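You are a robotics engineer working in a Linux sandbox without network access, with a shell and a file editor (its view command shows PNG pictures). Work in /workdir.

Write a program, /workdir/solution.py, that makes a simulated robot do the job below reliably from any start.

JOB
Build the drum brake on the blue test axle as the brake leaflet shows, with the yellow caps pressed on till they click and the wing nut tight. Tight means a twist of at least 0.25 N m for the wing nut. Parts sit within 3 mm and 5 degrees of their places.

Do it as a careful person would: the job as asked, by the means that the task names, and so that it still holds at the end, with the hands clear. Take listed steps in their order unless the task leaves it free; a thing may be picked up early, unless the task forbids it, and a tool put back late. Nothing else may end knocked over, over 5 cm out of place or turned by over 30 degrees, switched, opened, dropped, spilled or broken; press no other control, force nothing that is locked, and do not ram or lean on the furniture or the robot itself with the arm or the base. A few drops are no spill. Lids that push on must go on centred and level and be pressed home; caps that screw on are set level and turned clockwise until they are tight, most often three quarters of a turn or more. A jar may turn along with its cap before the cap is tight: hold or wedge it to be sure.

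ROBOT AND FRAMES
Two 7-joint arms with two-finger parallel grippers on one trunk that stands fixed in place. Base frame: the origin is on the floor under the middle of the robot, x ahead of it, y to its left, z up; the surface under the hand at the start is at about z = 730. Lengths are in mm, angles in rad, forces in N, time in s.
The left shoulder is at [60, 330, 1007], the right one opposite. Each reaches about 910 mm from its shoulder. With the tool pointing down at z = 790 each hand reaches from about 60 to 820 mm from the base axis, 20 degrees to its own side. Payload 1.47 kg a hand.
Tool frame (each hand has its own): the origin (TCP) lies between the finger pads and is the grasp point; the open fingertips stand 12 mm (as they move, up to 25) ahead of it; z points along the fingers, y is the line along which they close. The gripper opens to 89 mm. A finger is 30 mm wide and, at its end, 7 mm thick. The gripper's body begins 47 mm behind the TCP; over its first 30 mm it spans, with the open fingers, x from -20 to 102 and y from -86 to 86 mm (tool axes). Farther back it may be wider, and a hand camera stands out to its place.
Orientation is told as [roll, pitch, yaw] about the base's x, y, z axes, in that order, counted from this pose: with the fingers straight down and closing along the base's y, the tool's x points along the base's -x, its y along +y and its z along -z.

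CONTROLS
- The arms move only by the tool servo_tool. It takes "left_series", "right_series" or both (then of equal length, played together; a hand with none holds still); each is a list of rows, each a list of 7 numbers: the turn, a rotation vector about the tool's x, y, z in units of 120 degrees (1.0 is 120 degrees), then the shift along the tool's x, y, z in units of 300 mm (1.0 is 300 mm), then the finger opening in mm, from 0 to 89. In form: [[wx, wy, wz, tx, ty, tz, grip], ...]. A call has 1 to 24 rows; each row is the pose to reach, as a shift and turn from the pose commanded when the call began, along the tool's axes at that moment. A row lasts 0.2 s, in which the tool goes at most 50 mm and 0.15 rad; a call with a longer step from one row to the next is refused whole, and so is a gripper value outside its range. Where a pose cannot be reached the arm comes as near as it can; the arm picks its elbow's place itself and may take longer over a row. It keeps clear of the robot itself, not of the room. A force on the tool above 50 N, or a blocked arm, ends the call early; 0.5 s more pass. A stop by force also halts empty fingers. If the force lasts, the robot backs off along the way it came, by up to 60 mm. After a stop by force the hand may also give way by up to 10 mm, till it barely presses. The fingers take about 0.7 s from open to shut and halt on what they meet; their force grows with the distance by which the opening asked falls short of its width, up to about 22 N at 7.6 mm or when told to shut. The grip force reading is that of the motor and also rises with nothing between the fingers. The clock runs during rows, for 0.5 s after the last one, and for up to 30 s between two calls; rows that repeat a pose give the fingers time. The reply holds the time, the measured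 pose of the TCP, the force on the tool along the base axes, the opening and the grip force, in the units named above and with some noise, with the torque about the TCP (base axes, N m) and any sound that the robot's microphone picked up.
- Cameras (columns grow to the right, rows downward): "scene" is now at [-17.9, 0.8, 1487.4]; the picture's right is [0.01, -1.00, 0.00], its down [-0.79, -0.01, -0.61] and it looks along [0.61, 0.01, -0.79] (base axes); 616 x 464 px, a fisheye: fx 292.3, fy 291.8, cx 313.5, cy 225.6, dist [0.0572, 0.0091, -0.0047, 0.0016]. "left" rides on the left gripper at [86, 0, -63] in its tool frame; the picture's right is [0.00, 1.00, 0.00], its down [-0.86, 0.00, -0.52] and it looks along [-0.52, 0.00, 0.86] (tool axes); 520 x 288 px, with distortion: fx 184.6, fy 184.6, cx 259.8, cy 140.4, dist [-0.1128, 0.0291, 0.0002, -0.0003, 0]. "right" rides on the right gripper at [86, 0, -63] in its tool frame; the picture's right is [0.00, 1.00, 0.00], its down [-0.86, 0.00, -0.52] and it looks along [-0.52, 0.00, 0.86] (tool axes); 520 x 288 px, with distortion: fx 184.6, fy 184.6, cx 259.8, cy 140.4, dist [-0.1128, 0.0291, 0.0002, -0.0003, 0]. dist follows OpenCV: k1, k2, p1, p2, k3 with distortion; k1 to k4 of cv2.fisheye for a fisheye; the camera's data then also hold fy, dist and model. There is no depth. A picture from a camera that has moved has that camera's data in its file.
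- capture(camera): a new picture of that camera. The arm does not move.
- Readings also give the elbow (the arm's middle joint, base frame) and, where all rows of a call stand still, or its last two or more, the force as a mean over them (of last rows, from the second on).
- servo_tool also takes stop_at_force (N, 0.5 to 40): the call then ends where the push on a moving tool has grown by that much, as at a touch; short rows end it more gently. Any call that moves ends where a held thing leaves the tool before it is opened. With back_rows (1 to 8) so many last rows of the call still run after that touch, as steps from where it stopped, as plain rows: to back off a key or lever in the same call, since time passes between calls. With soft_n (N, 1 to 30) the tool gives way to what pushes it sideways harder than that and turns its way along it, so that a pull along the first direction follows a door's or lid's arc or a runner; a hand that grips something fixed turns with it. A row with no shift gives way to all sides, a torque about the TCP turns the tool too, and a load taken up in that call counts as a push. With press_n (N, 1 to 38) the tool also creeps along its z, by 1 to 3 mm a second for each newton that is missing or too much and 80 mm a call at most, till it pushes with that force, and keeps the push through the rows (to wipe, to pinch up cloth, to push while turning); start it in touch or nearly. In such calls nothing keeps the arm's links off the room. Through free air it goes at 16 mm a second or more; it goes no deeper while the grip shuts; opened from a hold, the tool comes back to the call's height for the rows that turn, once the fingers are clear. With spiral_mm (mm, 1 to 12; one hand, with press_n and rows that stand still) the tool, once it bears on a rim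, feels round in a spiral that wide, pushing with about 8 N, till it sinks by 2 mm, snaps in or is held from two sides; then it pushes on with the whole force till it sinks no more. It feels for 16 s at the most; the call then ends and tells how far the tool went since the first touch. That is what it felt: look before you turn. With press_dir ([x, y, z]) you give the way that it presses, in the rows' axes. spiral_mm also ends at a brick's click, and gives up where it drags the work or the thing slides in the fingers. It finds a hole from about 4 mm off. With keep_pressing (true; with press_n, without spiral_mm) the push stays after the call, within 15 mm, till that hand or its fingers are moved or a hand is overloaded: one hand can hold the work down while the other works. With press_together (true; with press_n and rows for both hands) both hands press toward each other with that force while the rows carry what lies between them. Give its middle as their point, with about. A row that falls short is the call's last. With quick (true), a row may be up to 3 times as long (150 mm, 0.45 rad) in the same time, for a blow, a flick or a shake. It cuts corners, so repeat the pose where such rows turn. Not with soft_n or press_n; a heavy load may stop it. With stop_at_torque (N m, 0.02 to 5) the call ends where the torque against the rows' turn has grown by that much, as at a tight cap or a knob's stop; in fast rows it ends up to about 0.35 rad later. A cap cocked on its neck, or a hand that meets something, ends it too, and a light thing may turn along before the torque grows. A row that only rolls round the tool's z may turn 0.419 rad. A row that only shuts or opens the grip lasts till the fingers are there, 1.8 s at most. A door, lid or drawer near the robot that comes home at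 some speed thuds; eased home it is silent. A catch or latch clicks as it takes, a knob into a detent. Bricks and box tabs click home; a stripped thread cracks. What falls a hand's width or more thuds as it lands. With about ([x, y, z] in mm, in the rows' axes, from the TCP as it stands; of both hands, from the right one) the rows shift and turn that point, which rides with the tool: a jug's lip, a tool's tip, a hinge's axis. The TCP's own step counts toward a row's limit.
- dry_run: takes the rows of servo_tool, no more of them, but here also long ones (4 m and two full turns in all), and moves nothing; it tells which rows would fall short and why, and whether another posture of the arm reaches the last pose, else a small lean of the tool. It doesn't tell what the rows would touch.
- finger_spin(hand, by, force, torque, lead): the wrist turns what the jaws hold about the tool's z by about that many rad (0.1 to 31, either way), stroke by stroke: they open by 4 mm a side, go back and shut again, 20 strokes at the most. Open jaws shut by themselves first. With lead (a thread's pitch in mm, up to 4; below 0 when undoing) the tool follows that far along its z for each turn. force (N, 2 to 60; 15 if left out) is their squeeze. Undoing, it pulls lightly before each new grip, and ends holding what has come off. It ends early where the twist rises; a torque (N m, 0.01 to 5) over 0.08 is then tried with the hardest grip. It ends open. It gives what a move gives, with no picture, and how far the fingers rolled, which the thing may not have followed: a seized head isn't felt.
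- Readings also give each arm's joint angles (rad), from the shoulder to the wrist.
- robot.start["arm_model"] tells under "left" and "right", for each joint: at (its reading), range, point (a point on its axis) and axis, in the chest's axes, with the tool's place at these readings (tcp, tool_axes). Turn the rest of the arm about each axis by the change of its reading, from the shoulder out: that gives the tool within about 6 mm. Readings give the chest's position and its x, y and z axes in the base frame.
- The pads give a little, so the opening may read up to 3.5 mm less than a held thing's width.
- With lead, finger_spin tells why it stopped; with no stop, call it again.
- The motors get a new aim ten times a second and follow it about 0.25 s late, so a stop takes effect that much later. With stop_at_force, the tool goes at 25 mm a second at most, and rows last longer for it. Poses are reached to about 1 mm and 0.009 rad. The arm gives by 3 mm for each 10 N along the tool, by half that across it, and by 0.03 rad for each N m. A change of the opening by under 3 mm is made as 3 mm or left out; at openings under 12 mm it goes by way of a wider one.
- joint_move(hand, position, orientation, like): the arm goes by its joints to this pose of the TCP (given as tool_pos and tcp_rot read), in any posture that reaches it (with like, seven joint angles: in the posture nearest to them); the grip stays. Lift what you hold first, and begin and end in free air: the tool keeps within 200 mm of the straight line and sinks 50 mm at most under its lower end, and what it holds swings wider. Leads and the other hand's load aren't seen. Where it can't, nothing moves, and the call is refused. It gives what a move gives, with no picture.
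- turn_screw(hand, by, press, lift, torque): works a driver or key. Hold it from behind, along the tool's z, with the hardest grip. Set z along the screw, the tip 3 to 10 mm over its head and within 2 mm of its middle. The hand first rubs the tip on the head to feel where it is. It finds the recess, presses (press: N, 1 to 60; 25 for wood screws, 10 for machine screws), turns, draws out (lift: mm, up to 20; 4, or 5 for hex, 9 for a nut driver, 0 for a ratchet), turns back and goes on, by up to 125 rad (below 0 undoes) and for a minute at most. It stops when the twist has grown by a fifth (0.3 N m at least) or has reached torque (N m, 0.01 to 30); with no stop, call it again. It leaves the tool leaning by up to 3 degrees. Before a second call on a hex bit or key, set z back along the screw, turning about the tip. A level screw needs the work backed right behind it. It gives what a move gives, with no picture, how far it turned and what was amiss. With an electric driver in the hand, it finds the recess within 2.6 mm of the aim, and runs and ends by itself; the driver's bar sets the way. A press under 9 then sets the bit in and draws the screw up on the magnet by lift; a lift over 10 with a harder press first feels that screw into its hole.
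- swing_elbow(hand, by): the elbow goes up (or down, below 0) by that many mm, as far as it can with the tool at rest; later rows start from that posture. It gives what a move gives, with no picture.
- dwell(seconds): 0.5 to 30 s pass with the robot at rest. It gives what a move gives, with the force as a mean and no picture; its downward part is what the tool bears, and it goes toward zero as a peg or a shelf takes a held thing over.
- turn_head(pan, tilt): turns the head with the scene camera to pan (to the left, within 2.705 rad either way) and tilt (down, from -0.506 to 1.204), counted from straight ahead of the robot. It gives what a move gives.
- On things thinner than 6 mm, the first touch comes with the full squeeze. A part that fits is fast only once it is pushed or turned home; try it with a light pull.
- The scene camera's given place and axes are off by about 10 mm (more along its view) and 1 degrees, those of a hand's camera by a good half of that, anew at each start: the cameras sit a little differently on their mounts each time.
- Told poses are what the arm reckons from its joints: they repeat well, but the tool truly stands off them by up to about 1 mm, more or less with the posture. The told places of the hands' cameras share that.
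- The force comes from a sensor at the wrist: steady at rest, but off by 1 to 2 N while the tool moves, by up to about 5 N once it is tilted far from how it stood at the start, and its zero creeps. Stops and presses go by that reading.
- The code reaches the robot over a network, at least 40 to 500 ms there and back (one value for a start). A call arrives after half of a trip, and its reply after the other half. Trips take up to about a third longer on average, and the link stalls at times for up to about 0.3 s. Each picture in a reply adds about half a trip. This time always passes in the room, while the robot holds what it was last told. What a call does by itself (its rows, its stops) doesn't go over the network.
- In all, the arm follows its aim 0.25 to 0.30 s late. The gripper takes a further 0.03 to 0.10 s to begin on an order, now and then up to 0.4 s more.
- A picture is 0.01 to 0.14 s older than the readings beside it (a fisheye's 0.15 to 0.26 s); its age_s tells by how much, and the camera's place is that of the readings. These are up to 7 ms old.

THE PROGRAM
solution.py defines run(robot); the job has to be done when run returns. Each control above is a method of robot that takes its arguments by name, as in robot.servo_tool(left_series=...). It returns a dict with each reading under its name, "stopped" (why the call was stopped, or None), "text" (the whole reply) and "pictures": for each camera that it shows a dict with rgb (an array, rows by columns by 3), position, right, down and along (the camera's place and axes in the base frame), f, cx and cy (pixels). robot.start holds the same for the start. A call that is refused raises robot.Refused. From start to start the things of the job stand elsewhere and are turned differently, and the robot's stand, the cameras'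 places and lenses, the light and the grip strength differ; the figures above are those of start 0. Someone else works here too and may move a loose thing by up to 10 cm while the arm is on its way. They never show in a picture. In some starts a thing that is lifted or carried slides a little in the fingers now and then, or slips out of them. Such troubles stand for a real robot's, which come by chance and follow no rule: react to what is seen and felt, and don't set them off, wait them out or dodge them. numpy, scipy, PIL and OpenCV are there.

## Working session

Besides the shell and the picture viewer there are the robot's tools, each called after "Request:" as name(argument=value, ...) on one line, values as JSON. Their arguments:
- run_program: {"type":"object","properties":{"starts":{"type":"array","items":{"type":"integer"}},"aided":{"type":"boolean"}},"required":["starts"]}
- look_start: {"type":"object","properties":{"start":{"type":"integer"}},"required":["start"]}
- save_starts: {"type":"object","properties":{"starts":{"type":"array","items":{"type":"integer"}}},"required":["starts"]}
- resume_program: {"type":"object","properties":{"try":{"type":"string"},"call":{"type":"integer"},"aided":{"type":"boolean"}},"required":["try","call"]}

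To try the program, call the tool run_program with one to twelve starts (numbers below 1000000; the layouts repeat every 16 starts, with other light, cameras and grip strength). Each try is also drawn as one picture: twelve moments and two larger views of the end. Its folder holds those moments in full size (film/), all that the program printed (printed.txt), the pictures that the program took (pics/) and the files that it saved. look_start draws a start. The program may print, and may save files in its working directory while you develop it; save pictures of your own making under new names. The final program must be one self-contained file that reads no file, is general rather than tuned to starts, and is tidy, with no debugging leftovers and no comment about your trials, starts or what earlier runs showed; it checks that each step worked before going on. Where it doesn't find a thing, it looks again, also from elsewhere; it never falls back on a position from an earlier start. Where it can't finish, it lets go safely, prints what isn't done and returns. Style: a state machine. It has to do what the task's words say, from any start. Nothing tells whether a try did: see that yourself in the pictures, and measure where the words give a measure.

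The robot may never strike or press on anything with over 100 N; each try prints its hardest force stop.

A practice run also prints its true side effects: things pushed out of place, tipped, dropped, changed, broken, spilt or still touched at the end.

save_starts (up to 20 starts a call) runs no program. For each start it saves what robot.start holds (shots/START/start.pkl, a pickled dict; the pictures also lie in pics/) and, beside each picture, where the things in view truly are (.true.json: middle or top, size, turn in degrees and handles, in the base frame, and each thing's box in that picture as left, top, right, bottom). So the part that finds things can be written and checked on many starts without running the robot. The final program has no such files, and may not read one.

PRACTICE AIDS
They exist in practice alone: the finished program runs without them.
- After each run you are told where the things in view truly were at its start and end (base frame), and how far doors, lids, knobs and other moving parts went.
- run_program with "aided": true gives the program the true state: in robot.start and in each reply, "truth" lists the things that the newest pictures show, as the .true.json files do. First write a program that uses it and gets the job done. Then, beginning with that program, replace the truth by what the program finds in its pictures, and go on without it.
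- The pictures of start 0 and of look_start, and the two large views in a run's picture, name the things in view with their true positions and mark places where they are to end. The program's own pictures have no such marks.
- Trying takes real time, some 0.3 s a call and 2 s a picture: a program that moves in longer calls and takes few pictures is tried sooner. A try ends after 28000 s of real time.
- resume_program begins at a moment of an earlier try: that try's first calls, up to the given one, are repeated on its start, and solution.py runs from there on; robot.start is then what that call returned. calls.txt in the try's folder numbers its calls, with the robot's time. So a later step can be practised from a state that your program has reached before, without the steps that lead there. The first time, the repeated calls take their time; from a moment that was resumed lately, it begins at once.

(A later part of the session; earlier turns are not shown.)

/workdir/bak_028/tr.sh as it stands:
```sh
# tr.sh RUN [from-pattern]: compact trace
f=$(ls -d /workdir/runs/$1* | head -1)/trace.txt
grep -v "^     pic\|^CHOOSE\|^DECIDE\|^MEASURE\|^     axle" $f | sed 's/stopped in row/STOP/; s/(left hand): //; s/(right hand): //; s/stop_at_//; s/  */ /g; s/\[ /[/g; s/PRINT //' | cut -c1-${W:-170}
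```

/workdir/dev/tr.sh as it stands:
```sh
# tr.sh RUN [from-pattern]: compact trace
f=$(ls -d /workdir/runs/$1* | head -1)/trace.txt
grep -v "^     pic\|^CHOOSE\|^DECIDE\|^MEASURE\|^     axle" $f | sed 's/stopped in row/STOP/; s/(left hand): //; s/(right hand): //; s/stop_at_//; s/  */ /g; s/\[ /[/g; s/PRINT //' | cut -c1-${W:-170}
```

Request:
run_program(starts=[256,257,259,260,261,262,264,266])

```text
start 256: the program ran to its end; ended at 1982 s after 1156 calls; force stops 0; side effects: none; picture: runs/031_start256/film.png
truly, at the start (base frame, mm): backing plate middle [354.0, 282.0, 749.0], turned 97.0 degrees; brake cam middle [375.0, 116.0, 752.0], turned 75.0 degrees; leading shoe middle [314.0, -53.0, 741.0], turned -180.0 degrees; trailing shoe middle [334.0, -175.0, 741.0], turned -5.0 degrees; return spring middle [528.0, 171.0, 735.0], turned 45.0 degrees; return spring middle [452.0, -276.0, 745.0], turned -153.0 degrees; link plate middle [523.0, -154.0, 749.0], turned -91.0 degrees; axle sleeve middle [590.0, 21.0, 744.0], turned 95.0 degrees; brake drum middle [564.0, 301.0, 756.0], turned -96.0 degrees; axle washer middle [524.0, -91.0, 749.0], turned -91.0 degrees; pin cap middle [674.0, -294.0, 736.0], turned -129.0 degrees; pin cap middle [376.0, -319.0, 736.0], turned 67.0 degrees; wing nut middle [596.0, -311.0, 744.0], turned 92.0 degrees; brake parts board middle [523.0, -179.0, 747.0], turned -91.0 degrees; brake leaflet middle [769.0, -9.0, 863.0], turned -86.0 degrees; light switch rocker middle [934.0, -300.0, 1243.0], turned to 7.0 degrees (shut -7.0, open 7.0)
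truly, at the end (base frame, mm): backing plate middle [460.0, 40.0, 779.0], turned -89.0 degrees; brake cam middle [418.0, 51.0, 767.0], turned 90.0 degrees; leading shoe middle [461.0, 22.0, 776.0], turned -90.0 degrees; trailing shoe middle [460.0, 80.0, 776.0], turned -90.0 degrees; return spring middle [438.0, 51.0, 780.0], turned 91.0 degrees; return spring middle [481.0, 51.0, 780.0], turned -89.0 degrees; link plate middle [501.0, 51.0, 788.0], turned -89.0 degrees; axle sleeve middle [460.0, 50.0, 790.0], turned 93.0 degrees; brake drum middle [461.0, 50.0, 796.0], turned -162.0 degrees; axle washer middle [460.0, 50.0, 823.0], turned -76.0 degrees; pin cap middle [502.0, 64.0, 796.0], turned -84.0 degrees; pin cap middle [502.0, 38.0, 796.0], turned 112.0 degrees; wing nut middle [460.0, 50.0, 837.0], turned 98.0 degrees; red tape gun middle [443.0, 492.0, 759.0], turned 5.0 degrees; brown carton back bottom flap middle [331.0, 720.0, 741.0], turned to 0.0 degrees (shut 90.0, open 0.0); brown carton back wall middle [420.0, 720.0, 741.0], turned to 178.0 degrees (shut 90.0, open 0.0)
truly, parts that move: light switch rocker turns from -7 (shut) to 7 (open) degrees: 7 at the start, 7 to 7 on the way, 7 at the end; brown carton right wall turns from 90 (shut) to 0 (open) degrees: 2 at the start, 2 to 2 on the way, 2 at the end; brown carton back bottom flap turns from 90 (shut) to 0 (open) degrees: 0 at the start, 0 to 0 on the way, 0 at the end; brown carton back wall turns from 90 (shut) to 0 (open) degrees: 178 at the start, 178 to 178 on the way, 178 at the end; brown carton back top flap turns from 90 (shut) to 0 (open) degrees: 0 at the start, 0 to 0 on the way, 0 at the end; brown carton right bottom flap turns from 90 (shut) to 0 (open) degrees: -0 at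 the start, -0 to -0 on the way, -0 at the end; brown carton right top flap turns from 90 (shut) to 0 (open) degrees: -0 at the start, -0 to -0 on the way, -0 at the end
pick: the fingers stopped at 15.7 mm
wing nut tightened to 0.52 N m
wing nut tightened to 0.73 N m
wing nut tightened to 0.83 N m
left 0 rss 465 cpu 134 real 1787 11:03

start 257: the program ran to its end; ended at 1620 s after 1198 calls; force stops 1, the hardest at 50 N; side effects: none; picture: runs/031_start257/film.png
truly, at the start (base frame, mm): backing plate middle [285.0, 145.0, 749.0], turned -176.0 degrees; brake cam middle [551.0, 111.0, 752.0], turned 50.0 degrees; leading shoe middle [263.0, -149.0, 741.0], turned 96.0 degrees; trailing shoe middle [271.0, -10.0, 741.0], turned 137.0 degrees; return spring middle [323.0, -319.0, 735.0], turned 112.0 degrees; return spring middle [524.0, -96.0, 735.0], turned -32.0 degrees; link plate middle [467.0, -217.0, 749.0], turned -85.0 degrees; axle sleeve middle [342.0, -228.0, 744.0], turned -160.0 degrees; brake drum middle [458.0, 144.0, 756.0], turned 90.0 degrees; axle washer middle [461.0, -155.0, 749.0], turned -85.0 degrees; pin cap middle [228.0, -260.0, 736.0], turned 130.0 degrees; pin cap middle [512.0, -280.0, 746.0], turned -83.0 degrees; wing nut middle [455.0, 0.0, 750.0], turned -22.0 degrees; brake leaflet middle [721.0, -72.0, 863.0], turned -78.0 degrees; brake parts board middle [469.0, -242.0, 747.0], turned -85.0 degrees; red tape gun middle [393.0, 442.0, 759.0], turned 5.0 degrees
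truly, at the end (base frame, mm): backing plate middle [410.0, -11.0, 779.0], turned -89.0 degrees; brake cam middle [368.0, 0.0, 767.0], turned 90.0 degrees; leading shoe middle [411.0, -28.0, 776.0], turned -90.0 degrees; trailing shoe middle [410.0, 30.0, 776.0], turned -89.0 degrees; return spring middle [431.0, 0.0, 780.0], turned 91.0 degrees; return spring middle [388.0, 1.0, 780.0], turned -89.0 degrees; link plate middle [451.0, 1.0, 788.0], turned -89.0 degrees; axle sleeve middle [411.0, 0.0, 790.0], turned -143.0 degrees; brake drum middle [411.0, 0.0, 796.0], turned 55.0 degrees; axle washer middle [410.0, 0.0, 823.0], turned -68.0 degrees; pin cap middle [452.0, 13.0, 796.0], turned 103.0 degrees; pin cap middle [452.0, -13.0, 796.0], turned -67.0 degrees; wing nut middle [410.0, 0.0, 837.0], turned 109.0 degrees; red tape gun middle [393.0, 442.0, 759.0], turned 5.0 degrees; brown carton back bottom flap middle [281.0, 670.0, 741.0], turned to 0.0 degrees (shut 90.0, open 0.0); brown carton back wall middle [370.0, 670.0, 741.0], turned to 178.0 degrees (shut 90.0, open 0.0)
truly, parts that move: brown carton right bottom flap turns from 90 (shut) to 0 (open) degrees: -0 at the start, -0 to -0 on the way, -0 at the end; brown carton right wall turns from 90 (shut) to 0 (open) degrees: 2 at the start, 2 to 2 on the way, 2 at the end; brown carton back bottom flap turns from 90 (shut) to 0 (open) degrees: 0 at the start, 0 to 0 on the way, 0 at the end; brown carton right top flap turns from 90 (shut) to 0 (open) degrees: -0 at the start, -0 to -0 on the way, -0 at the end; brown carton back wall turns from 90 (shut) to 0 (open) degrees: 178 at the start, 178 to 178 on the way, 178 at the end; brown carton back top flap turns from 90 (shut) to 0 (open) degrees: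 0 at the start, 0 to 0 on the way, 0 at the end
the leading shoe slipped out
insert: stopped in row 9 (right hand): the force on the tool passed its limit at 50 N (the readings are from after the stop); the commanded pose is now the measured one
wing nut tightened to 0.58 N m
left 0 rss 468 cpu 146 real 1489 10:58

start 259: the program ran to its end; ended at 2547 s after 1787 calls; force stops 0; side effects: none; picture: runs/031_start259/film.png
truly, at the start (base frame, mm): backing plate middle [273.0, 309.0, 749.0], turned -47.0 degrees; brake cam middle [243.0, -181.0, 752.0], turned -53.0 degrees; leading shoe middle [262.0, -251.0, 741.0], turned 80.0 degrees; trailing shoe middle [235.0, 97.0, 741.0], turned 3.0 degrees; return spring middle [558.0, 120.0, 735.0], turned -89.0 degrees; return spring middle [466.0, 87.0, 743.0], turned 155.0 degrees; link plate middle [445.0, -110.0, 749.0], turned -88.0 degrees; axle sleeve middle [527.0, 267.0, 744.0], turned 130.0 degrees; brake drum middle [472.0, 375.0, 756.0], turned -101.0 degrees; axle washer middle [443.0, -47.0, 749.0], turned -88.0 degrees; pin cap middle [528.0, 79.0, 736.0], turned 89.0 degrees; pin cap middle [388.0, 56.0, 744.0], turned 17.0 degrees; wing nut middle [614.0, -141.0, 742.0], turned 127.0 degrees; brake parts board middle [446.0, -135.0, 747.0], turned -88.0 degrees; brake leaflet middle [721.0, 154.0, 863.0], turned -95.0 degrees; red tape gun middle [393.0, 542.0, 759.0], turned 5.0 degrees
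truly, at the end (base frame, mm): backing plate middle [409.0, 89.0, 779.0], turned -90.0 degrees; brake cam middle [368.0, 100.0, 767.0], turned -92.0 degrees; leading shoe middle [411.0, 71.0, 776.0], turned -90.0 degrees; trailing shoe middle [410.0, 129.0, 776.0], turned -90.0 degrees; return spring middle [388.0, 100.0, 780.0], turned -89.0 degrees; return spring middle [431.0, 100.0, 780.0], turned -89.0 degrees; link plate middle [451.0, 100.0, 788.0], turned -90.0 degrees; axle sleeve middle [410.0, 101.0, 790.0], turned 98.0 degrees; brake drum middle [409.0, 100.0, 796.0], turned -162.0 degrees; axle washer middle [410.0, 101.0, 823.0], turned -75.0 degrees; pin cap middle [451.0, 87.0, 796.0], turned 89.0 degrees; pin cap middle [452.0, 113.0, 796.0], turned -101.0 degrees; wing nut middle [410.0, 100.0, 837.0], turned 125.0 degrees; red tape gun middle [393.0, 542.0, 759.0], turned 5.0 degrees; brake parts board middle [446.0, -135.0, 747.0], turned -88.0 degrees; brown carton back bottom flap middle [281.0, 770.0, 741.0], turned to 0.0 degrees (shut 90.0, open 0.0)
truly, parts that move: brown carton right bottom flap turns from 90 (shut) to 0 (open) degrees: -0 at the start, -0 to -0 on the way, -0 at the end; brown carton right wall turns from 90 (shut) to 0 (open) degrees: 2 at the start, 2 to 2 on the way, 2 at the end; brown carton back bottom flap turns from 90 (shut) to 0 (open) degrees: 0 at the start, 0 to 0 on the way, 0 at the end; brown carton back wall turns from 90 (shut) to 0 (open) degrees: 178 at the start, 178 to 178 on the way, 178 at the end; brown carton right top flap turns from 90 (shut) to 0 (open) degrees: -0 at the start, -0 to -0 on the way, -0 at the end; brown carton back top flap turns from 90 (shut) to 0 (open) degrees: 0 at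 the start, 0 to 0 on the way, 0 at the end
the leading shoe slipped out
the trailing shoe slipped out
the trailing shoe slipped out
pick: the fingers met something
pick: the fingers met something
set_down: stopped in row 8 (right hand): the arm was blocked (forearm on something outside); the commanded pose is now the measured one
wing nut tightened to 0.49 N m
left 0 rss 492 cpu 408 real 2335 11:12

start 260: the program ran to its end; ended at 2582 s after 1489 calls; force stops 0; side effects: none; picture: runs/031_start260/film.png
truly, at the start (base frame, mm): backing plate middle [447.0, 206.0, 749.0], turned 129.0 degrees; brake cam middle [725.0, -264.0, 762.0], turned 96.0 degrees; leading shoe middle [440.0, -258.0, 741.0], turned 1.0 degrees; trailing shoe middle [475.0, -110.0, 741.0], turned -117.0 degrees; return spring middle [732.0, 74.0, 735.0], turned -2.0 degrees; return spring middle [641.0, -286.0, 745.0], turned -26.0 degrees; link plate middle [660.0, -210.0, 749.0], turned -90.0 degrees; axle sleeve middle [780.0, -296.0, 744.0], turned 173.0 degrees; brake drum middle [682.0, 244.0, 756.0], turned -118.0 degrees; axle washer middle [660.0, -147.0, 749.0], turned -90.0 degrees; pin cap middle [535.0, -370.0, 736.0], turned -33.0 degrees; pin cap middle [518.0, -250.0, 736.0], turned 124.0 degrees; wing nut middle [866.0, -243.0, 742.0], turned -71.0 degrees; brake parts board middle [660.0, -235.0, 747.0], turned -90.0 degrees
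truly, at the end (base frame, mm): backing plate middle [610.0, -11.0, 779.0], turned -89.0 degrees; brake cam middle [568.0, -1.0, 767.0], turned 91.0 degrees; leading shoe middle [612.0, -31.0, 776.0], turned -87.0 degrees; trailing shoe middle [610.0, 28.0, 776.0], turned -89.0 degrees; return spring middle [588.0, -2.0, 780.0], turned -88.0 degrees; return spring middle [632.0, -1.0, 780.0], turned -87.0 degrees; link plate middle [652.0, 0.0, 788.0], turned -87.0 degrees; axle sleeve middle [490.0, 27.0, 744.0], turned -154.0 degrees; brake drum middle [566.0, 168.0, 756.0], turned -162.0 degrees; axle washer middle [621.0, -24.0, 781.0], turned 163.0 degrees; pin cap middle [652.0, 13.0, 796.0], turned 1.0 degrees; pin cap middle [652.0, -13.0, 796.0], turned 134.0 degrees; wing nut middle [866.0, -243.0, 742.0], turned -71.0 degrees; brown carton back bottom flap middle [481.0, 670.0, 741.0], turned to 0.0 degrees (shut 90.0, open 0.0); red tape gun middle [594.0, 442.0, 759.0], turned 5.0 degrees
truly, parts that move: brown carton right bottom flap turns from 90 (shut) to 0 (open) degrees: -0 at the start, -0 to -0 on the way, -0 at the end; brown carton back bottom flap turns from 90 (shut) to 0 (open) degrees: 0 at the start, 0 to 0 on the way, 0 at the end; brown carton right wall turns from 90 (shut) to 0 (open) degrees: 2 at the start, 2 to 2 on the way, 2 at the end; brown carton right top flap turns from 90 (shut) to 0 (open) degrees: -0 at the start, -0 to -0 on the way, -0 at the end; light switch rocker turns from -7 (shut) to 7 (open) degrees: 7 at the start, 7 to 7 on the way, 7 at the end; brown carton back top flap turns from 90 (shut) to 0 (open) degrees: 0 at the start, 0 to 0 on the way, 0 at the end; brown carton back wall turns from 90 (shut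) to 0 (open) degrees: 178 at the start, 178 to 178 on the way, 178 at the end
taking back: trailing shoe
pick: the fingers met something
the washer slipped out
taking back: drum
pick: stopped in row 3 (left hand): the held thing left the tool; the commanded pose is now the measured one
taking back: sleeve
not done: sleeve, drum, washer, nut
left 4 rss 478 cpu 419 real 2233 11:11

start 261: the program ran to its end; ended at 2319 s after 1597 calls; force stops 0; side effects: none; picture: runs/031_start261/film.png
truly, at the start (base frame, mm): backing plate middle [370.0, 152.0, 749.0], turned 10.0 degrees; brake cam middle [689.0, -394.0, 752.0], turned 136.0 degrees; leading shoe middle [337.0, -366.0, 741.0], turned 99.0 degrees; trailing shoe middle [373.0, -113.0, 741.0], turned 156.0 degrees; return spring middle [301.0, -175.0, 735.0], turned -87.0 degrees; return spring middle [478.0, -79.0, 743.0], turned 9.0 degrees; link plate middle [513.0, -275.0, 749.0], turned -92.0 degrees; axle sleeve middle [497.0, 27.0, 744.0], turned 101.0 degrees; brake drum middle [541.0, 123.0, 756.0], turned -91.0 degrees; axle washer middle [515.0, -212.0, 749.0], turned -92.0 degrees; pin cap middle [613.0, -55.0, 736.0], turned 118.0 degrees; pin cap middle [310.0, -269.0, 736.0], turned -162.0 degrees; wing nut middle [621.0, -130.0, 742.0], turned 70.0 degrees; brake parts board middle [512.0, -300.0, 747.0], turned -92.0 degrees
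truly, at the end (base frame, mm): backing plate middle [510.0, -61.0, 779.0], turned -90.0 degrees; leading shoe middle [510.0, -79.0, 776.0], turned -90.0 degrees; trailing shoe middle [511.0, -21.0, 776.0], turned -89.0 degrees; return spring middle [531.0, -50.0, 780.0], turned -90.0 degrees; return spring middle [488.0, -51.0, 780.0], turned -90.0 degrees; link plate middle [551.0, -50.0, 788.0], turned -90.0 degrees; axle sleeve middle [510.0, -50.0, 790.0], turned 99.0 degrees; brake drum middle [510.0, -50.0, 796.0], turned -90.0 degrees; axle washer middle [510.0, -51.0, 823.0], turned -76.0 degrees; pin cap middle [552.0, -63.0, 796.0], turned -160.0 degrees; wing nut middle [510.0, -50.0, 837.0], turned -83.0 degrees; red tape gun middle [494.0, 392.0, 759.0], turned 5.0 degrees; brown carton back bottom flap middle [381.0, 620.0, 741.0], turned to 0.0 degrees (shut 90.0, open 0.0); brown carton back wall middle [470.0, 620.0, 741.0], turned to 178.0 degrees (shut 90.0, open 0.0); brake parts board middle [512.0, -300.0, 747.0], turned -92.0 degrees; brown carton back top flap middle [559.0, 620.0, 741.0], turned to 0.0 degrees (shut 90.0, open 0.0)
truly, parts that move: brown carton right bottom flap turns from 90 (shut) to 0 (open) degrees: -0 at the start, -0 to -0 on the way, -0 at the end; brown carton back bottom flap turns from 90 (shut) to 0 (open) degrees: 0 at the start, 0 to 0 on the way, 0 at the end; brown carton right wall turns from 90 (shut) to 0 (open) degrees: 2 at the start, 2 to 2 on the way, 2 at the end; brown carton right top flap turns from 90 (shut) to 0 (open) degrees: -0 at the start, -0 to -0 on the way, -0 at the end; brown carton back wall turns from 90 (shut) to 0 (open) degrees: 178 at the start, 178 to 178 on the way, 178 at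 the end; brown carton back top flap turns from 90 (shut) to 0 (open) degrees: 0 at the start, 0 to 0 on the way, 0 at the end
taking back: trailing shoe
taking back: leading shoe
wing nut tightened to 0.53 N m
left 0 rss 472 cpu 236 real 2032 11:08

start 262: the program ran to its end; ended at 1879 s after 1415 calls; force stops 0; side effects: none; picture: runs/031_start262/film.png
truly, at the start (base frame, mm): backing plate middle [324.0, 310.0, 749.0], turned 101.0 degrees; brake cam middle [487.0, 168.0, 760.0], turned 99.0 degrees; leading shoe middle [332.0, -161.0, 741.0], turned 82.0 degrees; trailing shoe middle [326.0, -63.0, 741.0], turned 60.0 degrees; return spring middle [391.0, 107.0, 740.0], turned 174.0 degrees; return spring middle [315.0, 58.0, 735.0], turned -107.0 degrees; link plate middle [522.0, -51.0, 749.0], turned -91.0 degrees; axle sleeve middle [505.0, 266.0, 744.0], turned 35.0 degrees; brake drum middle [524.0, 368.0, 756.0], turned -179.0 degrees; axle washer middle [524.0, 12.0, 749.0], turned -91.0 degrees; pin cap middle [578.0, -95.0, 746.0], turned -82.0 degrees; pin cap middle [455.0, -214.0, 736.0], turned 4.0 degrees; wing nut middle [473.0, 103.0, 750.0], turned -99.0 degrees; brake parts board middle [522.0, -76.0, 747.0], turned -91.0 degrees
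truly, at the end (base frame, mm): backing plate middle [460.0, 140.0, 779.0], turned -90.0 degrees; brake cam middle [419.0, 150.0, 767.0], turned 89.0 degrees; leading shoe middle [462.0, 121.0, 776.0], turned -90.0 degrees; trailing shoe middle [462.0, 179.0, 776.0], turned -90.0 degrees; return spring middle [439.0, 150.0, 780.0], turned -90.0 degrees; return spring middle [483.0, 150.0, 780.0], turned -91.0 degrees; link plate middle [503.0, 150.0, 788.0], turned -90.0 degrees; axle sleeve middle [505.0, 266.0, 744.0], turned 35.0 degrees; brake drum middle [524.0, 368.0, 756.0], turned -179.0 degrees; axle washer middle [525.0, 14.0, 749.0], turned -91.0 degrees; pin cap middle [384.0, 15.0, 737.0], turned -147.0 degrees; pin cap middle [455.0, -214.0, 736.0], turned 4.0 degrees; wing nut middle [323.0, 169.0, 742.0], turned -99.0 degrees; red tape gun middle [444.0, 592.0, 759.0], turned 5.0 degrees
truly, parts that move: brown carton back bottom flap turns from 90 (shut) to 0 (open) degrees: 0 at the start, 0 to 0 on the way, 0 at the end; brown carton back wall turns from 90 (shut) to 0 (open) degrees: 178 at the start, 178 to 178 on the way, 178 at the end; brown carton right bottom flap turns from 90 (shut) to 0 (open) degrees: -0 at the start, -0 to -0 on the way, -0 at the end; brown carton right wall turns from 90 (shut) to 0 (open) degrees: 2 at the start, 2 to 2 on the way, 2 at the end; brown carton right top flap turns from 90 (shut) to 0 (open) degrees: -0 at the start, -0 to -0 on the way, -0 at the end; light switch rocker turns from -7 (shut) to 7 (open) degrees: 7 at the start, 7 to 7 on the way, 7 at the end
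pick: the fingers stopped at 36.0 mm
pick: the fingers met something
pick: the fingers met something
pick: the fingers met something
pick: the fingers met something
pick: the fingers met something
pick: the fingers met something
pick: the fingers met something
pick: the fingers met something
pick: the fingers met something
pick: the fingers met something
pick: the fingers met something
pick: the fingers met something
pick: the fingers met something
not done: cap, cap, sleeve, drum, washer, nut
left 6 rss 753 cpu 210 real 1603 11:00

start 264: the program ran to its end; ended at 595 s after 398 calls; force stops 0; side effects: none; picture: runs/031_start264/film.png
truly, at the start (base frame, mm): backing plate middle [460.0, 139.0, 749.0], turned -145.0 degrees; brake cam middle [549.0, -266.0, 750.0], turned -7.0 degrees; leading shoe middle [440.0, -378.0, 741.0], turned 142.0 degrees; trailing shoe middle [441.0, -197.0, 741.0], turned 135.0 degrees; return spring middle [670.0, -57.0, 735.0], turned -90.0 degrees; return spring middle [682.0, -273.0, 745.0], turned -139.0 degrees; link plate middle [624.0, -266.0, 749.0], turned -87.0 degrees; axle sleeve middle [690.0, -373.0, 754.0], turned 76.0 degrees; brake drum middle [647.0, 145.0, 756.0], turned 97.0 degrees; axle washer middle [620.0, -203.0, 749.0], turned -87.0 degrees; pin cap middle [447.0, -103.0, 736.0], turned 45.0 degrees; pin cap middle [537.0, -69.0, 744.0], turned 114.0 degrees; wing nut middle [446.0, -42.0, 742.0], turned 7.0 degrees; brake parts board middle [625.0, -291.0, 747.0], turned -87.0 degrees; red tape gun middle [543.0, 392.0, 759.0], turned 5.0 degrees
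truly, at the end (base frame, mm): backing plate middle [560.0, -60.0, 779.0], turned -90.0 degrees; brake cam middle [482.0, -284.0, 740.0], turned -19.0 degrees; leading shoe middle [440.0, -378.0, 741.0], turned 142.0 degrees; trailing shoe middle [441.0, -197.0, 741.0], turned 135.0 degrees; return spring middle [670.0, -57.0, 735.0], turned -90.0 degrees; return spring middle [682.0, -273.0, 745.0], turned -139.0 degrees; link plate middle [624.0, -266.0, 749.0], turned -87.0 degrees; axle sleeve middle [690.0, -373.0, 754.0], turned 76.0 degrees; brake drum middle [647.0, 145.0, 756.0], turned 97.0 degrees; axle washer middle [620.0, -203.0, 749.0], turned -87.0 degrees; pin cap middle [447.0, -103.0, 736.0], turned 45.0 degrees; pin cap middle [457.0, 17.0, 736.0], turned 115.0 degrees; wing nut middle [446.0, -42.0, 742.0], turned 7.0 degrees; brown carton back bottom flap middle [431.0, 620.0, 741.0], turned to 0.0 degrees (shut 90.0, open 0.0); red tape gun middle [543.0, 392.0, 759.0], turned 5.0 degrees; brown carton back wall middle [520.0, 620.0, 741.0], turned to 178.0 degrees (shut 90.0, open 0.0)
truly, parts that move: brown carton right bottom flap turns from 90 (shut) to 0 (open) degrees: -0 at the start, -0 to -0 on the way, -0 at the end; brown carton back bottom flap turns from 90 (shut) to 0 (open) degrees: 0 at the start, 0 to 0 on the way, 0 at the end; brown carton right wall turns from 90 (shut) to 0 (open) degrees: 2 at the start, 2 to 2 on the way, 2 at the end; brown carton right top flap turns from 90 (shut) to 0 (open) degrees: -0 at the start, -0 to -0 on the way, -0 at the end; brown carton back wall turns from 90 (shut) to 0 (open) degrees: 178 at the start, 178 to 178 on the way, 178 at the end
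not done: cam, leading shoe, trailing shoe, spring, spring, link, cap, cap, sleeve, drum, washer, nut
left 12 rss 551 cpu 138 real 731 10:46

start 266: the program ran to its end; ended at 2136 s after 1442 calls; force stops 0; side effects: none; picture: runs/031_start266/film.png
truly, at the start (base frame, mm): backing plate middle [465.0, 197.0, 749.0], turned 82.0 degrees; brake cam middle [586.0, 98.0, 740.0], turned -38.0 degrees; leading shoe middle [404.0, 27.0, 741.0], turned -30.0 degrees; trailing shoe middle [407.0, -252.0, 741.0], turned 178.0 degrees; return spring middle [409.0, -123.0, 735.0], turned 142.0 degrees; return spring middle [491.0, -110.0, 735.0], turned 122.0 degrees; link plate middle [610.0, -210.0, 749.0], turned -90.0 degrees; axle sleeve middle [670.0, -95.0, 741.0], turned 1.0 degrees; brake drum middle [641.0, 158.0, 756.0], turned -178.0 degrees; axle washer middle [610.0, -147.0, 749.0], turned -90.0 degrees; pin cap middle [637.0, -72.0, 736.0], turned -153.0 degrees; pin cap middle [708.0, 68.0, 736.0], turned -101.0 degrees; wing nut middle [482.0, -334.0, 742.0], turned 170.0 degrees; brake parts board middle [610.0, -235.0, 747.0], turned -90.0 degrees; red tape gun middle [543.0, 442.0, 759.0], turned 5.0 degrees
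truly, at the end (base frame, mm): backing plate middle [560.0, -10.0, 779.0], turned -90.0 degrees; brake cam middle [518.0, 1.0, 767.0], turned 89.0 degrees; leading shoe middle [561.0, -28.0, 776.0], turned -91.0 degrees; trailing shoe middle [561.0, 29.0, 776.0], turned -90.0 degrees; return spring middle [581.0, 0.0, 780.0], turned 90.0 degrees; return spring middle [538.0, 0.0, 780.0], turned 90.0 degrees; link plate middle [602.0, 0.0, 788.0], turned -90.0 degrees; axle sleeve middle [560.0, 1.0, 790.0], turned 8.0 degrees; brake drum middle [559.0, 0.0, 796.0], turned 128.0 degrees; axle washer middle [560.0, 0.0, 823.0], turned -75.0 degrees; pin cap middle [602.0, -13.0, 796.0], turned -157.0 degrees; pin cap middle [602.0, 13.0, 796.0], turned -100.0 degrees; wing nut middle [560.0, 0.0, 837.0], turned -84.0 degrees; red tape gun middle [543.0, 442.0, 759.0], turned 5.0 degrees; brown carton back bottom flap middle [431.0, 670.0, 741.0], turned to 0.0 degrees (shut 90.0, open 0.0); brown carton back wall middle [520.0, 670.0, 741.0], turned to 178.0 degrees (shut 90.0, open 0.0)
truly, parts that move: brown carton right bottom flap turns from 90 (shut) to 0 (open) degrees: -0 at the start, -0 to -0 on the way, -0 at the end; brown carton back bottom flap turns from 90 (shut) to 0 (open) degrees: 0 at the start, 0 to 0 on the way, 0 at the end; brown carton right wall turns from 90 (shut) to 0 (open) degrees: 2 at the start, 2 to 2 on the way, 2 at the end; brown carton back wall turns from 90 (shut) to 0 (open) degrees: 178 at the start, 178 to 178 on the way, 178 at the end; brown carton right top flap turns from 90 (shut) to 0 (open) degrees: -0 at the start, -0 to -0 on the way, -0 at the end; brown carton back top flap turns from 90 (shut) to 0 (open) degrees: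 0 at the start, 0 to 0 on the way, 0 at the end
the link slipped out
lose: stopped in row 4 (right hand): the held thing left the tool; the commanded pose is now the measured one
wing nut tightened to 0.49 N m
left 0 rss 648 cpu 266 real 2035 11:08
```

```bash
cd /workdir/dev && sh tr.sh 031_start264 | grep -v "^ #\|^ cloud" | tail -50
```

```text
CHECK #202 t302 cpu120 plate 
 check plate [0.18 -0.37 0.09 -0. 0. -0. ]
 plate fitted
INSPECT #202 t302 cpu120 cam 
 near cam score 2093 match 0.63 moved 1.7 [529.8 -264.1 757.5][-170.8 69.2 -177.8]
 plan right cost 7.24 w 19.4 open 33.4 29.4 fall 0.0 tool [-20.4 0. 27.5][180. 67.5 0. ] goal [455.2 -279.4 735.5][-0. 79. -7.3]
PICK #211 t317 cpu124 cam [0.26 0.27 -0.09]
 held w 20.5 grasp err [-0.07 0. 0.19 0. 0. 0. ]
EXTRACT #229 t339 cpu124 cam 
SET_DOWN #229 t339 cpu124 cam 
 check held cam [0.3 234.16] 2 [0.4 0.52 0.52 0.49 0.37] [-4.09 0.38 5.62 0.01 0.02 -0.01]
INSPECT #238 t352 cpu124 cam 
 near cam score 1944 match 0.63 moved 16.5 [463.3 -279.1 746. ][-175.7 71.7 176.2]
 plan right cost 7.36 w 19.4 open 33.4 29.4 fall 0.0 tool [-22.7 0. 33.1][180. 67.5 0. ] goal [455.2 -279.1 735.5][-0. 79. -8.2]
PICK #250 t379 cpu126 cam [-0.01 0.13 0.15]
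 held w 20.0 grasp err [0.4 0. -0.32 0. 0. 0. ]
EXTRACT #269 t401 cpu126 cam 
SET_DOWN #269 t401 cpu126 cam 
 check held cam [0.46 220.67] 0 [0.6 0.6 0.47 0.59 0.44] [-1. 0.29 1.24 0. 0.04 -0.01]
INSPECT #279 t415 cpu126 cam 
 near cam score 1931 match 0.62 moved 15.6 [461.5 -281.7 746.7][-173.6 71. 178.6]
 plan right cost 7.37 w 19.4 open 33.4 29.4 fall 0.0 tool [-22.7 0. 33.1][180. 67.5 0. ] goal [455.2 -279.1 735.5][-0. 79. -8.]
PICK #291 t438 cpu128 cam [-0.04 0.12 0.18]
 held w 20.0 grasp err [-0.33 0. 0.33 0. 0. 0. ]
EXTRACT #311 t462 cpu129 cam 
SET_DOWN #311 t462 cpu129 cam 
 check held cam [0.36 222.16] 0 [0.54 0.58 0.57 0.57 0.48] [0.68 0.31 0.01 0. 0.09 -0.01]
INSPECT #321 t474 cpu129 cam 
 near cam score 2052 match 0.64 moved 14.9 [461.9 -277.4 746. ][-165.6 71.5 -179.4]
 plan right cost 9.75 w 19.4 open 23.4 29.4 fall 0.0 tool [-24.6 0. 37.7][180. 67.5 0. ] goal [455.7 -276.8 735.5][-0. 79. -14.3]
PICK #330 t489 cpu130 cam [0.25 0.11 -0.17]
 held w 20.5 grasp err [-0.2 0. 0.45 0. 0. 0. ]
EXTRACT #347 t510 cpu131 cam 
SET_DOWN #347 t510 cpu131 cam 
 check held cam [0.44 258.94] 0 [0.58 0.63 0.61 0.62 0.49] [0.52 0.21 0.04 0. 0.09 -0.01]
INSPECT #357 t524 cpu131 cam 
 near cam score 1987 match 0.61 moved 16.1 [463. -277.9 745.4][-161.9 72.3 -179.3]
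MAKE_ROOM #369 t551 cpu133 cam 
INSPECT #369 t551 cpu133 cam 
 near cam score 2022 match 0.58 moved 1.5 [463.2 -277.4 746.4][-164.4 69.2 178. ]
MAKE_ROOM #378 t564 cpu134 cam 
INSPECT #378 t564 cpu134 cam 
 near cam score 2200 match 0.64 moved 0.9 [463.2 -277.6 747.2][-161.5 68.7 -179.3]
MAKE_ROOM #387 t578 cpu136 cam 
INSPECT #387 t578 cpu136 cam 
 near cam score 2213 match 0.65 moved 0.3 [463.1 -277.4 747. ][-160.1 69. -178.2]
MAKE_ROOM #396 t590 cpu138 cam 
GIVE_UP #396 t590 cpu138 cam 
 not done: cam, leading shoe, trailing shoe, spring, spring, link, cap, cap, sleeve, drum, washer, nut
FINISH #396 t590 cpu138 cam 
```

```bash
cd /workdir/dev && sh tr.sh 031_start262 | grep -v "^ #\|^ cloud" | awk '/^SURVEY/{c++} {print}' | cut -c1-150 | head -150
```

```text
FIND_BASE #0 t0 cpu0 
SURVEY #6 t8 cpu0 
INSPECT #104 t105 cpu99 cam 
 near cam score 1662 match 0.72 moved 1.7 [487.8 167.4 738.2][0. 0. 99.4]
 plan left cost 1.01 w 7.6 open 21.6 17.6 fall 0.0 tool [0. 0. 57.9][0. 0. 90.] goal [575.6 225.4 730. ][0. 0. 99.4]
PICK #116 t156 cpu103 cam [1.73 -0.52 -1.75]
 held w 8.0 grasp err [0.16 0. -0.29 0. 0. 0. ]
EXTRACT #133 t179 cpu103 cam 
SET_DOWN #134 t181 cpu103 cam 
 check held cam [0.7 86.91] 0 [0.83 0.68 0.27 0.57 0.63] [-0.01 0. 0.17 -0. -0.04 -0. ]
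AUDIT #144 t193 cpu103 cam 
INSPECT #144 t193 cpu103 nut 
 near nut score 2187 match 0.71 moved 1.7 [474.1 103.1 737.9][0. 0. 81.7]
 plan left cost 0.92 w 22.8 open 36.8 32.8 fall 0.0 tool [0. 0. 28.][0. 0. 0.] goal [323.6 169.4 730. ][0. 0. 81.7]
PICK #153 t206 cpu109 nut [0.93 0.21 -0.46]
 held w 22.8 grasp err [0.1 -0. -0.42 -0. -0. 0.01]
EXTRACT #171 t229 cpu109 nut 
SET_DOWN #172 t231 cpu109 nut 
 check held nut [0.65 343.2 ] 0 [0.72 0.44 0.46 0.57 0.58] [0.01 -0.17 -0.48 -0. 0.01 0.01]
INSPECT #182 t243 cpu109 spring 
 near spring score 2591 match 0.73 moved 1.5 [391.7 106.5 741.1][4.2 13.1 173.8]
 plan left cost 2.75 w 9.4 open 18.4 19.4 fall 0.0 tool [-14. 0. 21.3][0. 0. 0.] goal [371.6 5.4 734.6][0. 0. 173.4]
PICK #191 t254 cpu113 spring [0.8 0.03 -0.19]
 held w 10.1 grasp err [-0.21 -0.11 1.15 -0.01 -0. 0. ]
EXTRACT #208 t276 cpu113 spring 
SET_DOWN #209 t277 cpu113 spring 
 check held spring [0.62 222.32] 0 [0.64 0.45 0.36 0.54 0.39] [-0.02 -0. 0.22 0. 0.01 -0. ]
INSPECT #219 t288 cpu113 plate 
 near plate score 43082 match 0.80 moved 1.5 [326.2 299. 729.9][0. -0. 100.5]
 plan left cost 0.60 w 27.6 open 41.6 37.6 fall 1.6 tool [0. 0. 31.9][0. 0. 112.5] goal None
PICK #238 t310 cpu115 plate [2.13 -0.91 -1.52]
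 held w 25.9 grasp err [0.26 0. -0.18 0. -0. -0. ]
EXTRACT #256 t331 cpu116 plate 
INSERT #256 t331 cpu116 plate 
 check held plate [0.61 2091.33] 0 [0.81 0.54 0.46 0.43 0.56 0.64 0.66 0.68 0.68] [-0.96 0.12 0.35 0. 0. 0. ]
INSPECT #269 t356 cpu117 plate 
 near plate score 33860 match 0.81 moved 1.3 [460.8 150.3 760.2][0. 0. -90.2]
CHECK #280 t372 cpu118 plate 
 check plate [-0.14 0.16 0.36 -0. 0. -0. ]
 plate fitted
INSPECT #280 t372 cpu118 cam 
 near cam score 1630 match 0.72 moved 0.7 [575.6 224.7 730.2][0. 0. 99.1]
 plan left cost 0.01 w 7.6 open 21.6 17.6 fall 0.0 tool [0. 0. 54.9][0. 0. 90.] goal None
PICK #299 t394 cpu120 cam [0.68 0.02 -0.24]
 held w 8.0 grasp err [0.08 0. -0.54 0. 0. 0. ]
EXTRACT #316 t411 cpu121 cam 
INSERT #316 t411 cpu121 cam 
 check held cam [0.56 13.97] 0 [0.97 0.5 0.51 0.96 0.86] [-0.01 -0. -0.15 -0. 0.06 0. ]
INSPECT #327 t427 cpu121 cam 
 near cam score 505 match 0.75 moved 1.4 [419.1 150. 744.2][0. -0. 90.3]
CHECK #336 t438 cpu122 cam 
 check cam [0.38 0.26 -0.39 -0. -0. -3.13]
 cam fitted
INSPECT #336 t438 cpu122 leading shoe 
 near leading shoe score 13245 match 0.83 moved 0.4 [327.6 -190.1 730.4][0. -0. 81.9]
 plan right cost 0.82 w 9.7 open 23.7 15.7 fall 0.4 tool [50.1 0. 39.9][0. 0. 90.] goal None
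PICK #359 t474 cpu125 leading shoe [-1.82 -0.69 2.56]
 held w 10.1 grasp err [-0.44 0. 0.45 0. 0. 0. ]
EXTRACT #377 t494 cpu126 leading shoe 
INSERT #377 t494 cpu126 leading shoe 
 check held leading shoe [0.7 1016.85] 0 [0.84 0.58 0.38 0.39 0.48] [-0.83 -0.11 -1.22 0. 0. -0.03]
INSPECT #392 t518 cpu126 leading shoe 
 near leading shoe score 5435 match 0.79 moved 2.1 [461.4 149.9 765.1][-0. -0. -89.6]
CHECK #404 t539 cpu128 leading shoe 
 check leading shoe [0.47 0.82 0.01 0. 0. 0.01]
 leading shoe fitted
INSPECT #404 t539 cpu128 trailing shoe 
 near trailing shoe score 13395 match 0.85 moved 1.7 [342.2 -37.9 730.4][0. 0. 59.9]
 plan right cost 1.04 w 9.7 open 23.7 15.7 fall 0.4 tool [-50.1 0. 39.9][0. 0. -90.] goal None
PICK #429 t581 cpu130 trailing shoe [-1.56 -1.04 1.97]
 held w 10.1 grasp err [-0.16 0. 0.39 0. 0. 0. ]
EXTRACT #447 t600 cpu130 trailing shoe 
INSERT #447 t600 cpu130 trailing shoe 
 check held trailing shoe [0.71 1072.25] 0 [0.8 0.43 0.38 0.47 0.46] [0.08 0.07 -0.36 0. -0.01 0.01]
INSPECT #461 t623 cpu131 trailing shoe 
 near trailing shoe score 4089 match 0.81 moved 1.8 [461.3 150.7 765.2][-0. 0. -90.]
CHECK #472 t640 cpu132 trailing shoe 
 check trailing shoe [-0.68 0.79 -0.1 -0. 0. -0. ]
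 trailing shoe fitted
CLOSE_SHOES #472 t640 cpu132 trailing shoe 
 check pinch 73.1 [-1.4 -1.2 0.5]
INSPECT #482 t656 cpu132 spring 
 near spring score 3015 match 0.81 moved 1.0 [371.9 5.6 734.6][0. -0. 173.1]
 plan left cost 1.74 w 79 open 89.0 89.0 fall 10.5 tool [0. 0. 12.3][0. 0. -90.] goal None
 posts [array([32.4 , -21.83]), array([-34.04, -21.15])]
PICK #501 t678 cpu136 spring [0.85 0.06 -0.42]
 held w 79.1 grasp err [0.15 -0. -1.22 0. 0. 0. ]
EXTRACT #518 t697 cpu137 spring 
INSERT #518 t697 cpu137 spring 
 check held spring [0.53 291.39] 0 [0.78 0.54 0.35 0.76 0.72] [0.07 0.03 1. -0. 0.1 0. ]
INSPECT #528 t710 cpu137 spring 
 near spring score 1388 match 0.76 moved 1.2 [438.9 150.2 780.5][-0. -0. -88.6]
CHECK #537 t724 cpu138 spring 
 check spring [0.36 -0.21 0.43 -0. -0. 0.03]
 spring fitted
INSPECT #537 t724 cpu138 spring 
 near spring score 2868 match 0.75 moved 1.4 [315.5 57.8 735.7][0. 0. 72.7]
 plan left cost 1.59 w 79 open 89.0 89.0 fall 10.5 tool [0. 0. 12.3][0. 0. 90.] goal None
 posts [array([33.61, 22.18]), array([-34.31, 22.5 ])]
PICK #556 t746 cpu142 spring [0.85 0.14 -0.45]
 held w 79.1 grasp err [0.04 -0.04 -0.32 -0. -0. 0. ]
EXTRACT #573 t764 cpu143 spring 
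INSERT #573 t764 cpu143 spring 
 check held spring [0.55 344.16] 0 [0.7 0.44 0.47 0.67 0.69] [0.01 0.02 -0.78 0.01 -0.06 -0.01]
INSPECT #584 t777 cpu143 spring 
 near spring score 1549 match 0.72 moved 1.4 [483.6 149.5 780.5][0. -0. 88.8]
CHECK #593 t792 cpu145 spring 
 check spring [0.29 0.53 0.62 0. 0. 3.12]
 spring fitted
INSPECT #593 t792 cpu145 link 
 near link score 1883 match 0.73 moved 0.9 [521.9 -52. 748.6][0. 0. 88.5]
 plan right cost 1.21 w 43 open 57 53 fall 0.0 tool [0. 0. 24.][0. 0. 90.] goal None
PICK #614 t820 cpu147 link [0.54 0.76 0.43]
 pick: the fingers stopped at 36.0 mm
RECOVER #632 t841 cpu148 link [0.19 0.53 0.37]
INSPECT #636 t849 cpu148 link 
 near link score 2053 match 0.72 moved 3.7 [522.4 -48.7 749.1][0. 0. 88.]
 plan right cost 1.50 w 17 open 31 27 fall 2.9 tool [0. 0. 25.4][0. 0. 0.] goal None
PICK #655 t870 cpu150 link [0.98 0.66 -0.2 ]
 held w 17.1 grasp err [-0.31 0. -0.17 0. 0. 0. ]
EXTRACT #672 t885 cpu150 link 
INSERT #672 t885 cpu150 link 
 check held link [0.57 398.51] 0 [0.66 0.41 0.35 0.5 0.46] [-0.04 -0.17 -0.6 0. 0.01 0. ]
INSPECT #682 t898 cpu150 link 
 near link score 683 match 0.60 moved 2.3 [503.7 149.6 787.8][0. 0. 90.4]
CHECK #694 t918 cpu152 link 
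 check link [0.27 0.87 0.52 -0. -0. -3.13]
 link fitted
INSPECT #694 t918 cpu152 cap 
 near cap score 962 match 0.67 moved 18.8 [578.4 -92.9 749.7][-180. -0. -165.6]
 plan right cost 9.75 w 14.6 open 28.6 24.6 fall 1.2 tool [4.2 4.2 -16.6][-180. 0. -135.] goal [391.9 6.9 741.4][134.1 -35.7 -150. ]
PICK #706 t940 cpu171 cap [1.35 1.11 -1.27]
 held w 14.7 grasp err [0.18 0.04 -0.06 0. -0. -0. ]
EXTRACT #724 t982 cpu172 cap 
SET_DOWN #724 t982 cpu172 cap 
 check held cap [0.44 126.28] 0 [0.62 0.64 0.57 0.64 0.55] [0.12 0.03 0.31 0. 0.11 -0. ]
INSPECT #734 t996 cpu172 cap 
 near cap score -763 match 0.15 moved 1.0 [392.7 7. 742.6][132.7 -35.7 -149.7]
SEARCH #743 t1009 cpu172 cap 
INSPECT #759 t1038 cpu174 cap 
 near cap score 1172 match 0.89 moved 1.5 [405.4 4.1 742.9][-180. -0. -180.]
 plan right cost 8.57 w 14.6 open 23.6 24.6 fall 0.0 tool [16.2 -0. -13.1][180. -67.5 0. ] goal [392.4 6.7 740.4][180. -67.1 150. ]
PICK #768 t1052 cpu177 cap [1.25 0.33 -0.43]
 held w 14.7 grasp err [-0.53 0.03 -0.78 0. 0. 0. ]
EXTRACT #787 t1077 cpu177 cap 
SET_DOWN #787 t1077 cpu177 cap 
 check held cap [0.37 132.65] 0 [0.83 0.42 0.25 0.58 0.82] [0.06 0.4 1.39 0. 0.03 0. ]
INSPECT #797 t1090 cpu178 cap 
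 near cap score 1079 match 0.85 moved 19.6 [379.6 14.5 742.9][-180. -0. -179.9]
 plan right cost 8.52 w 14.6 open 23.6 24.6 fall 0.0 tool [0. -16.2 -13.1][180. -67.5 -90. ] goal [376.8 18.2 740.5][-112.9 -0. -149.9]
```

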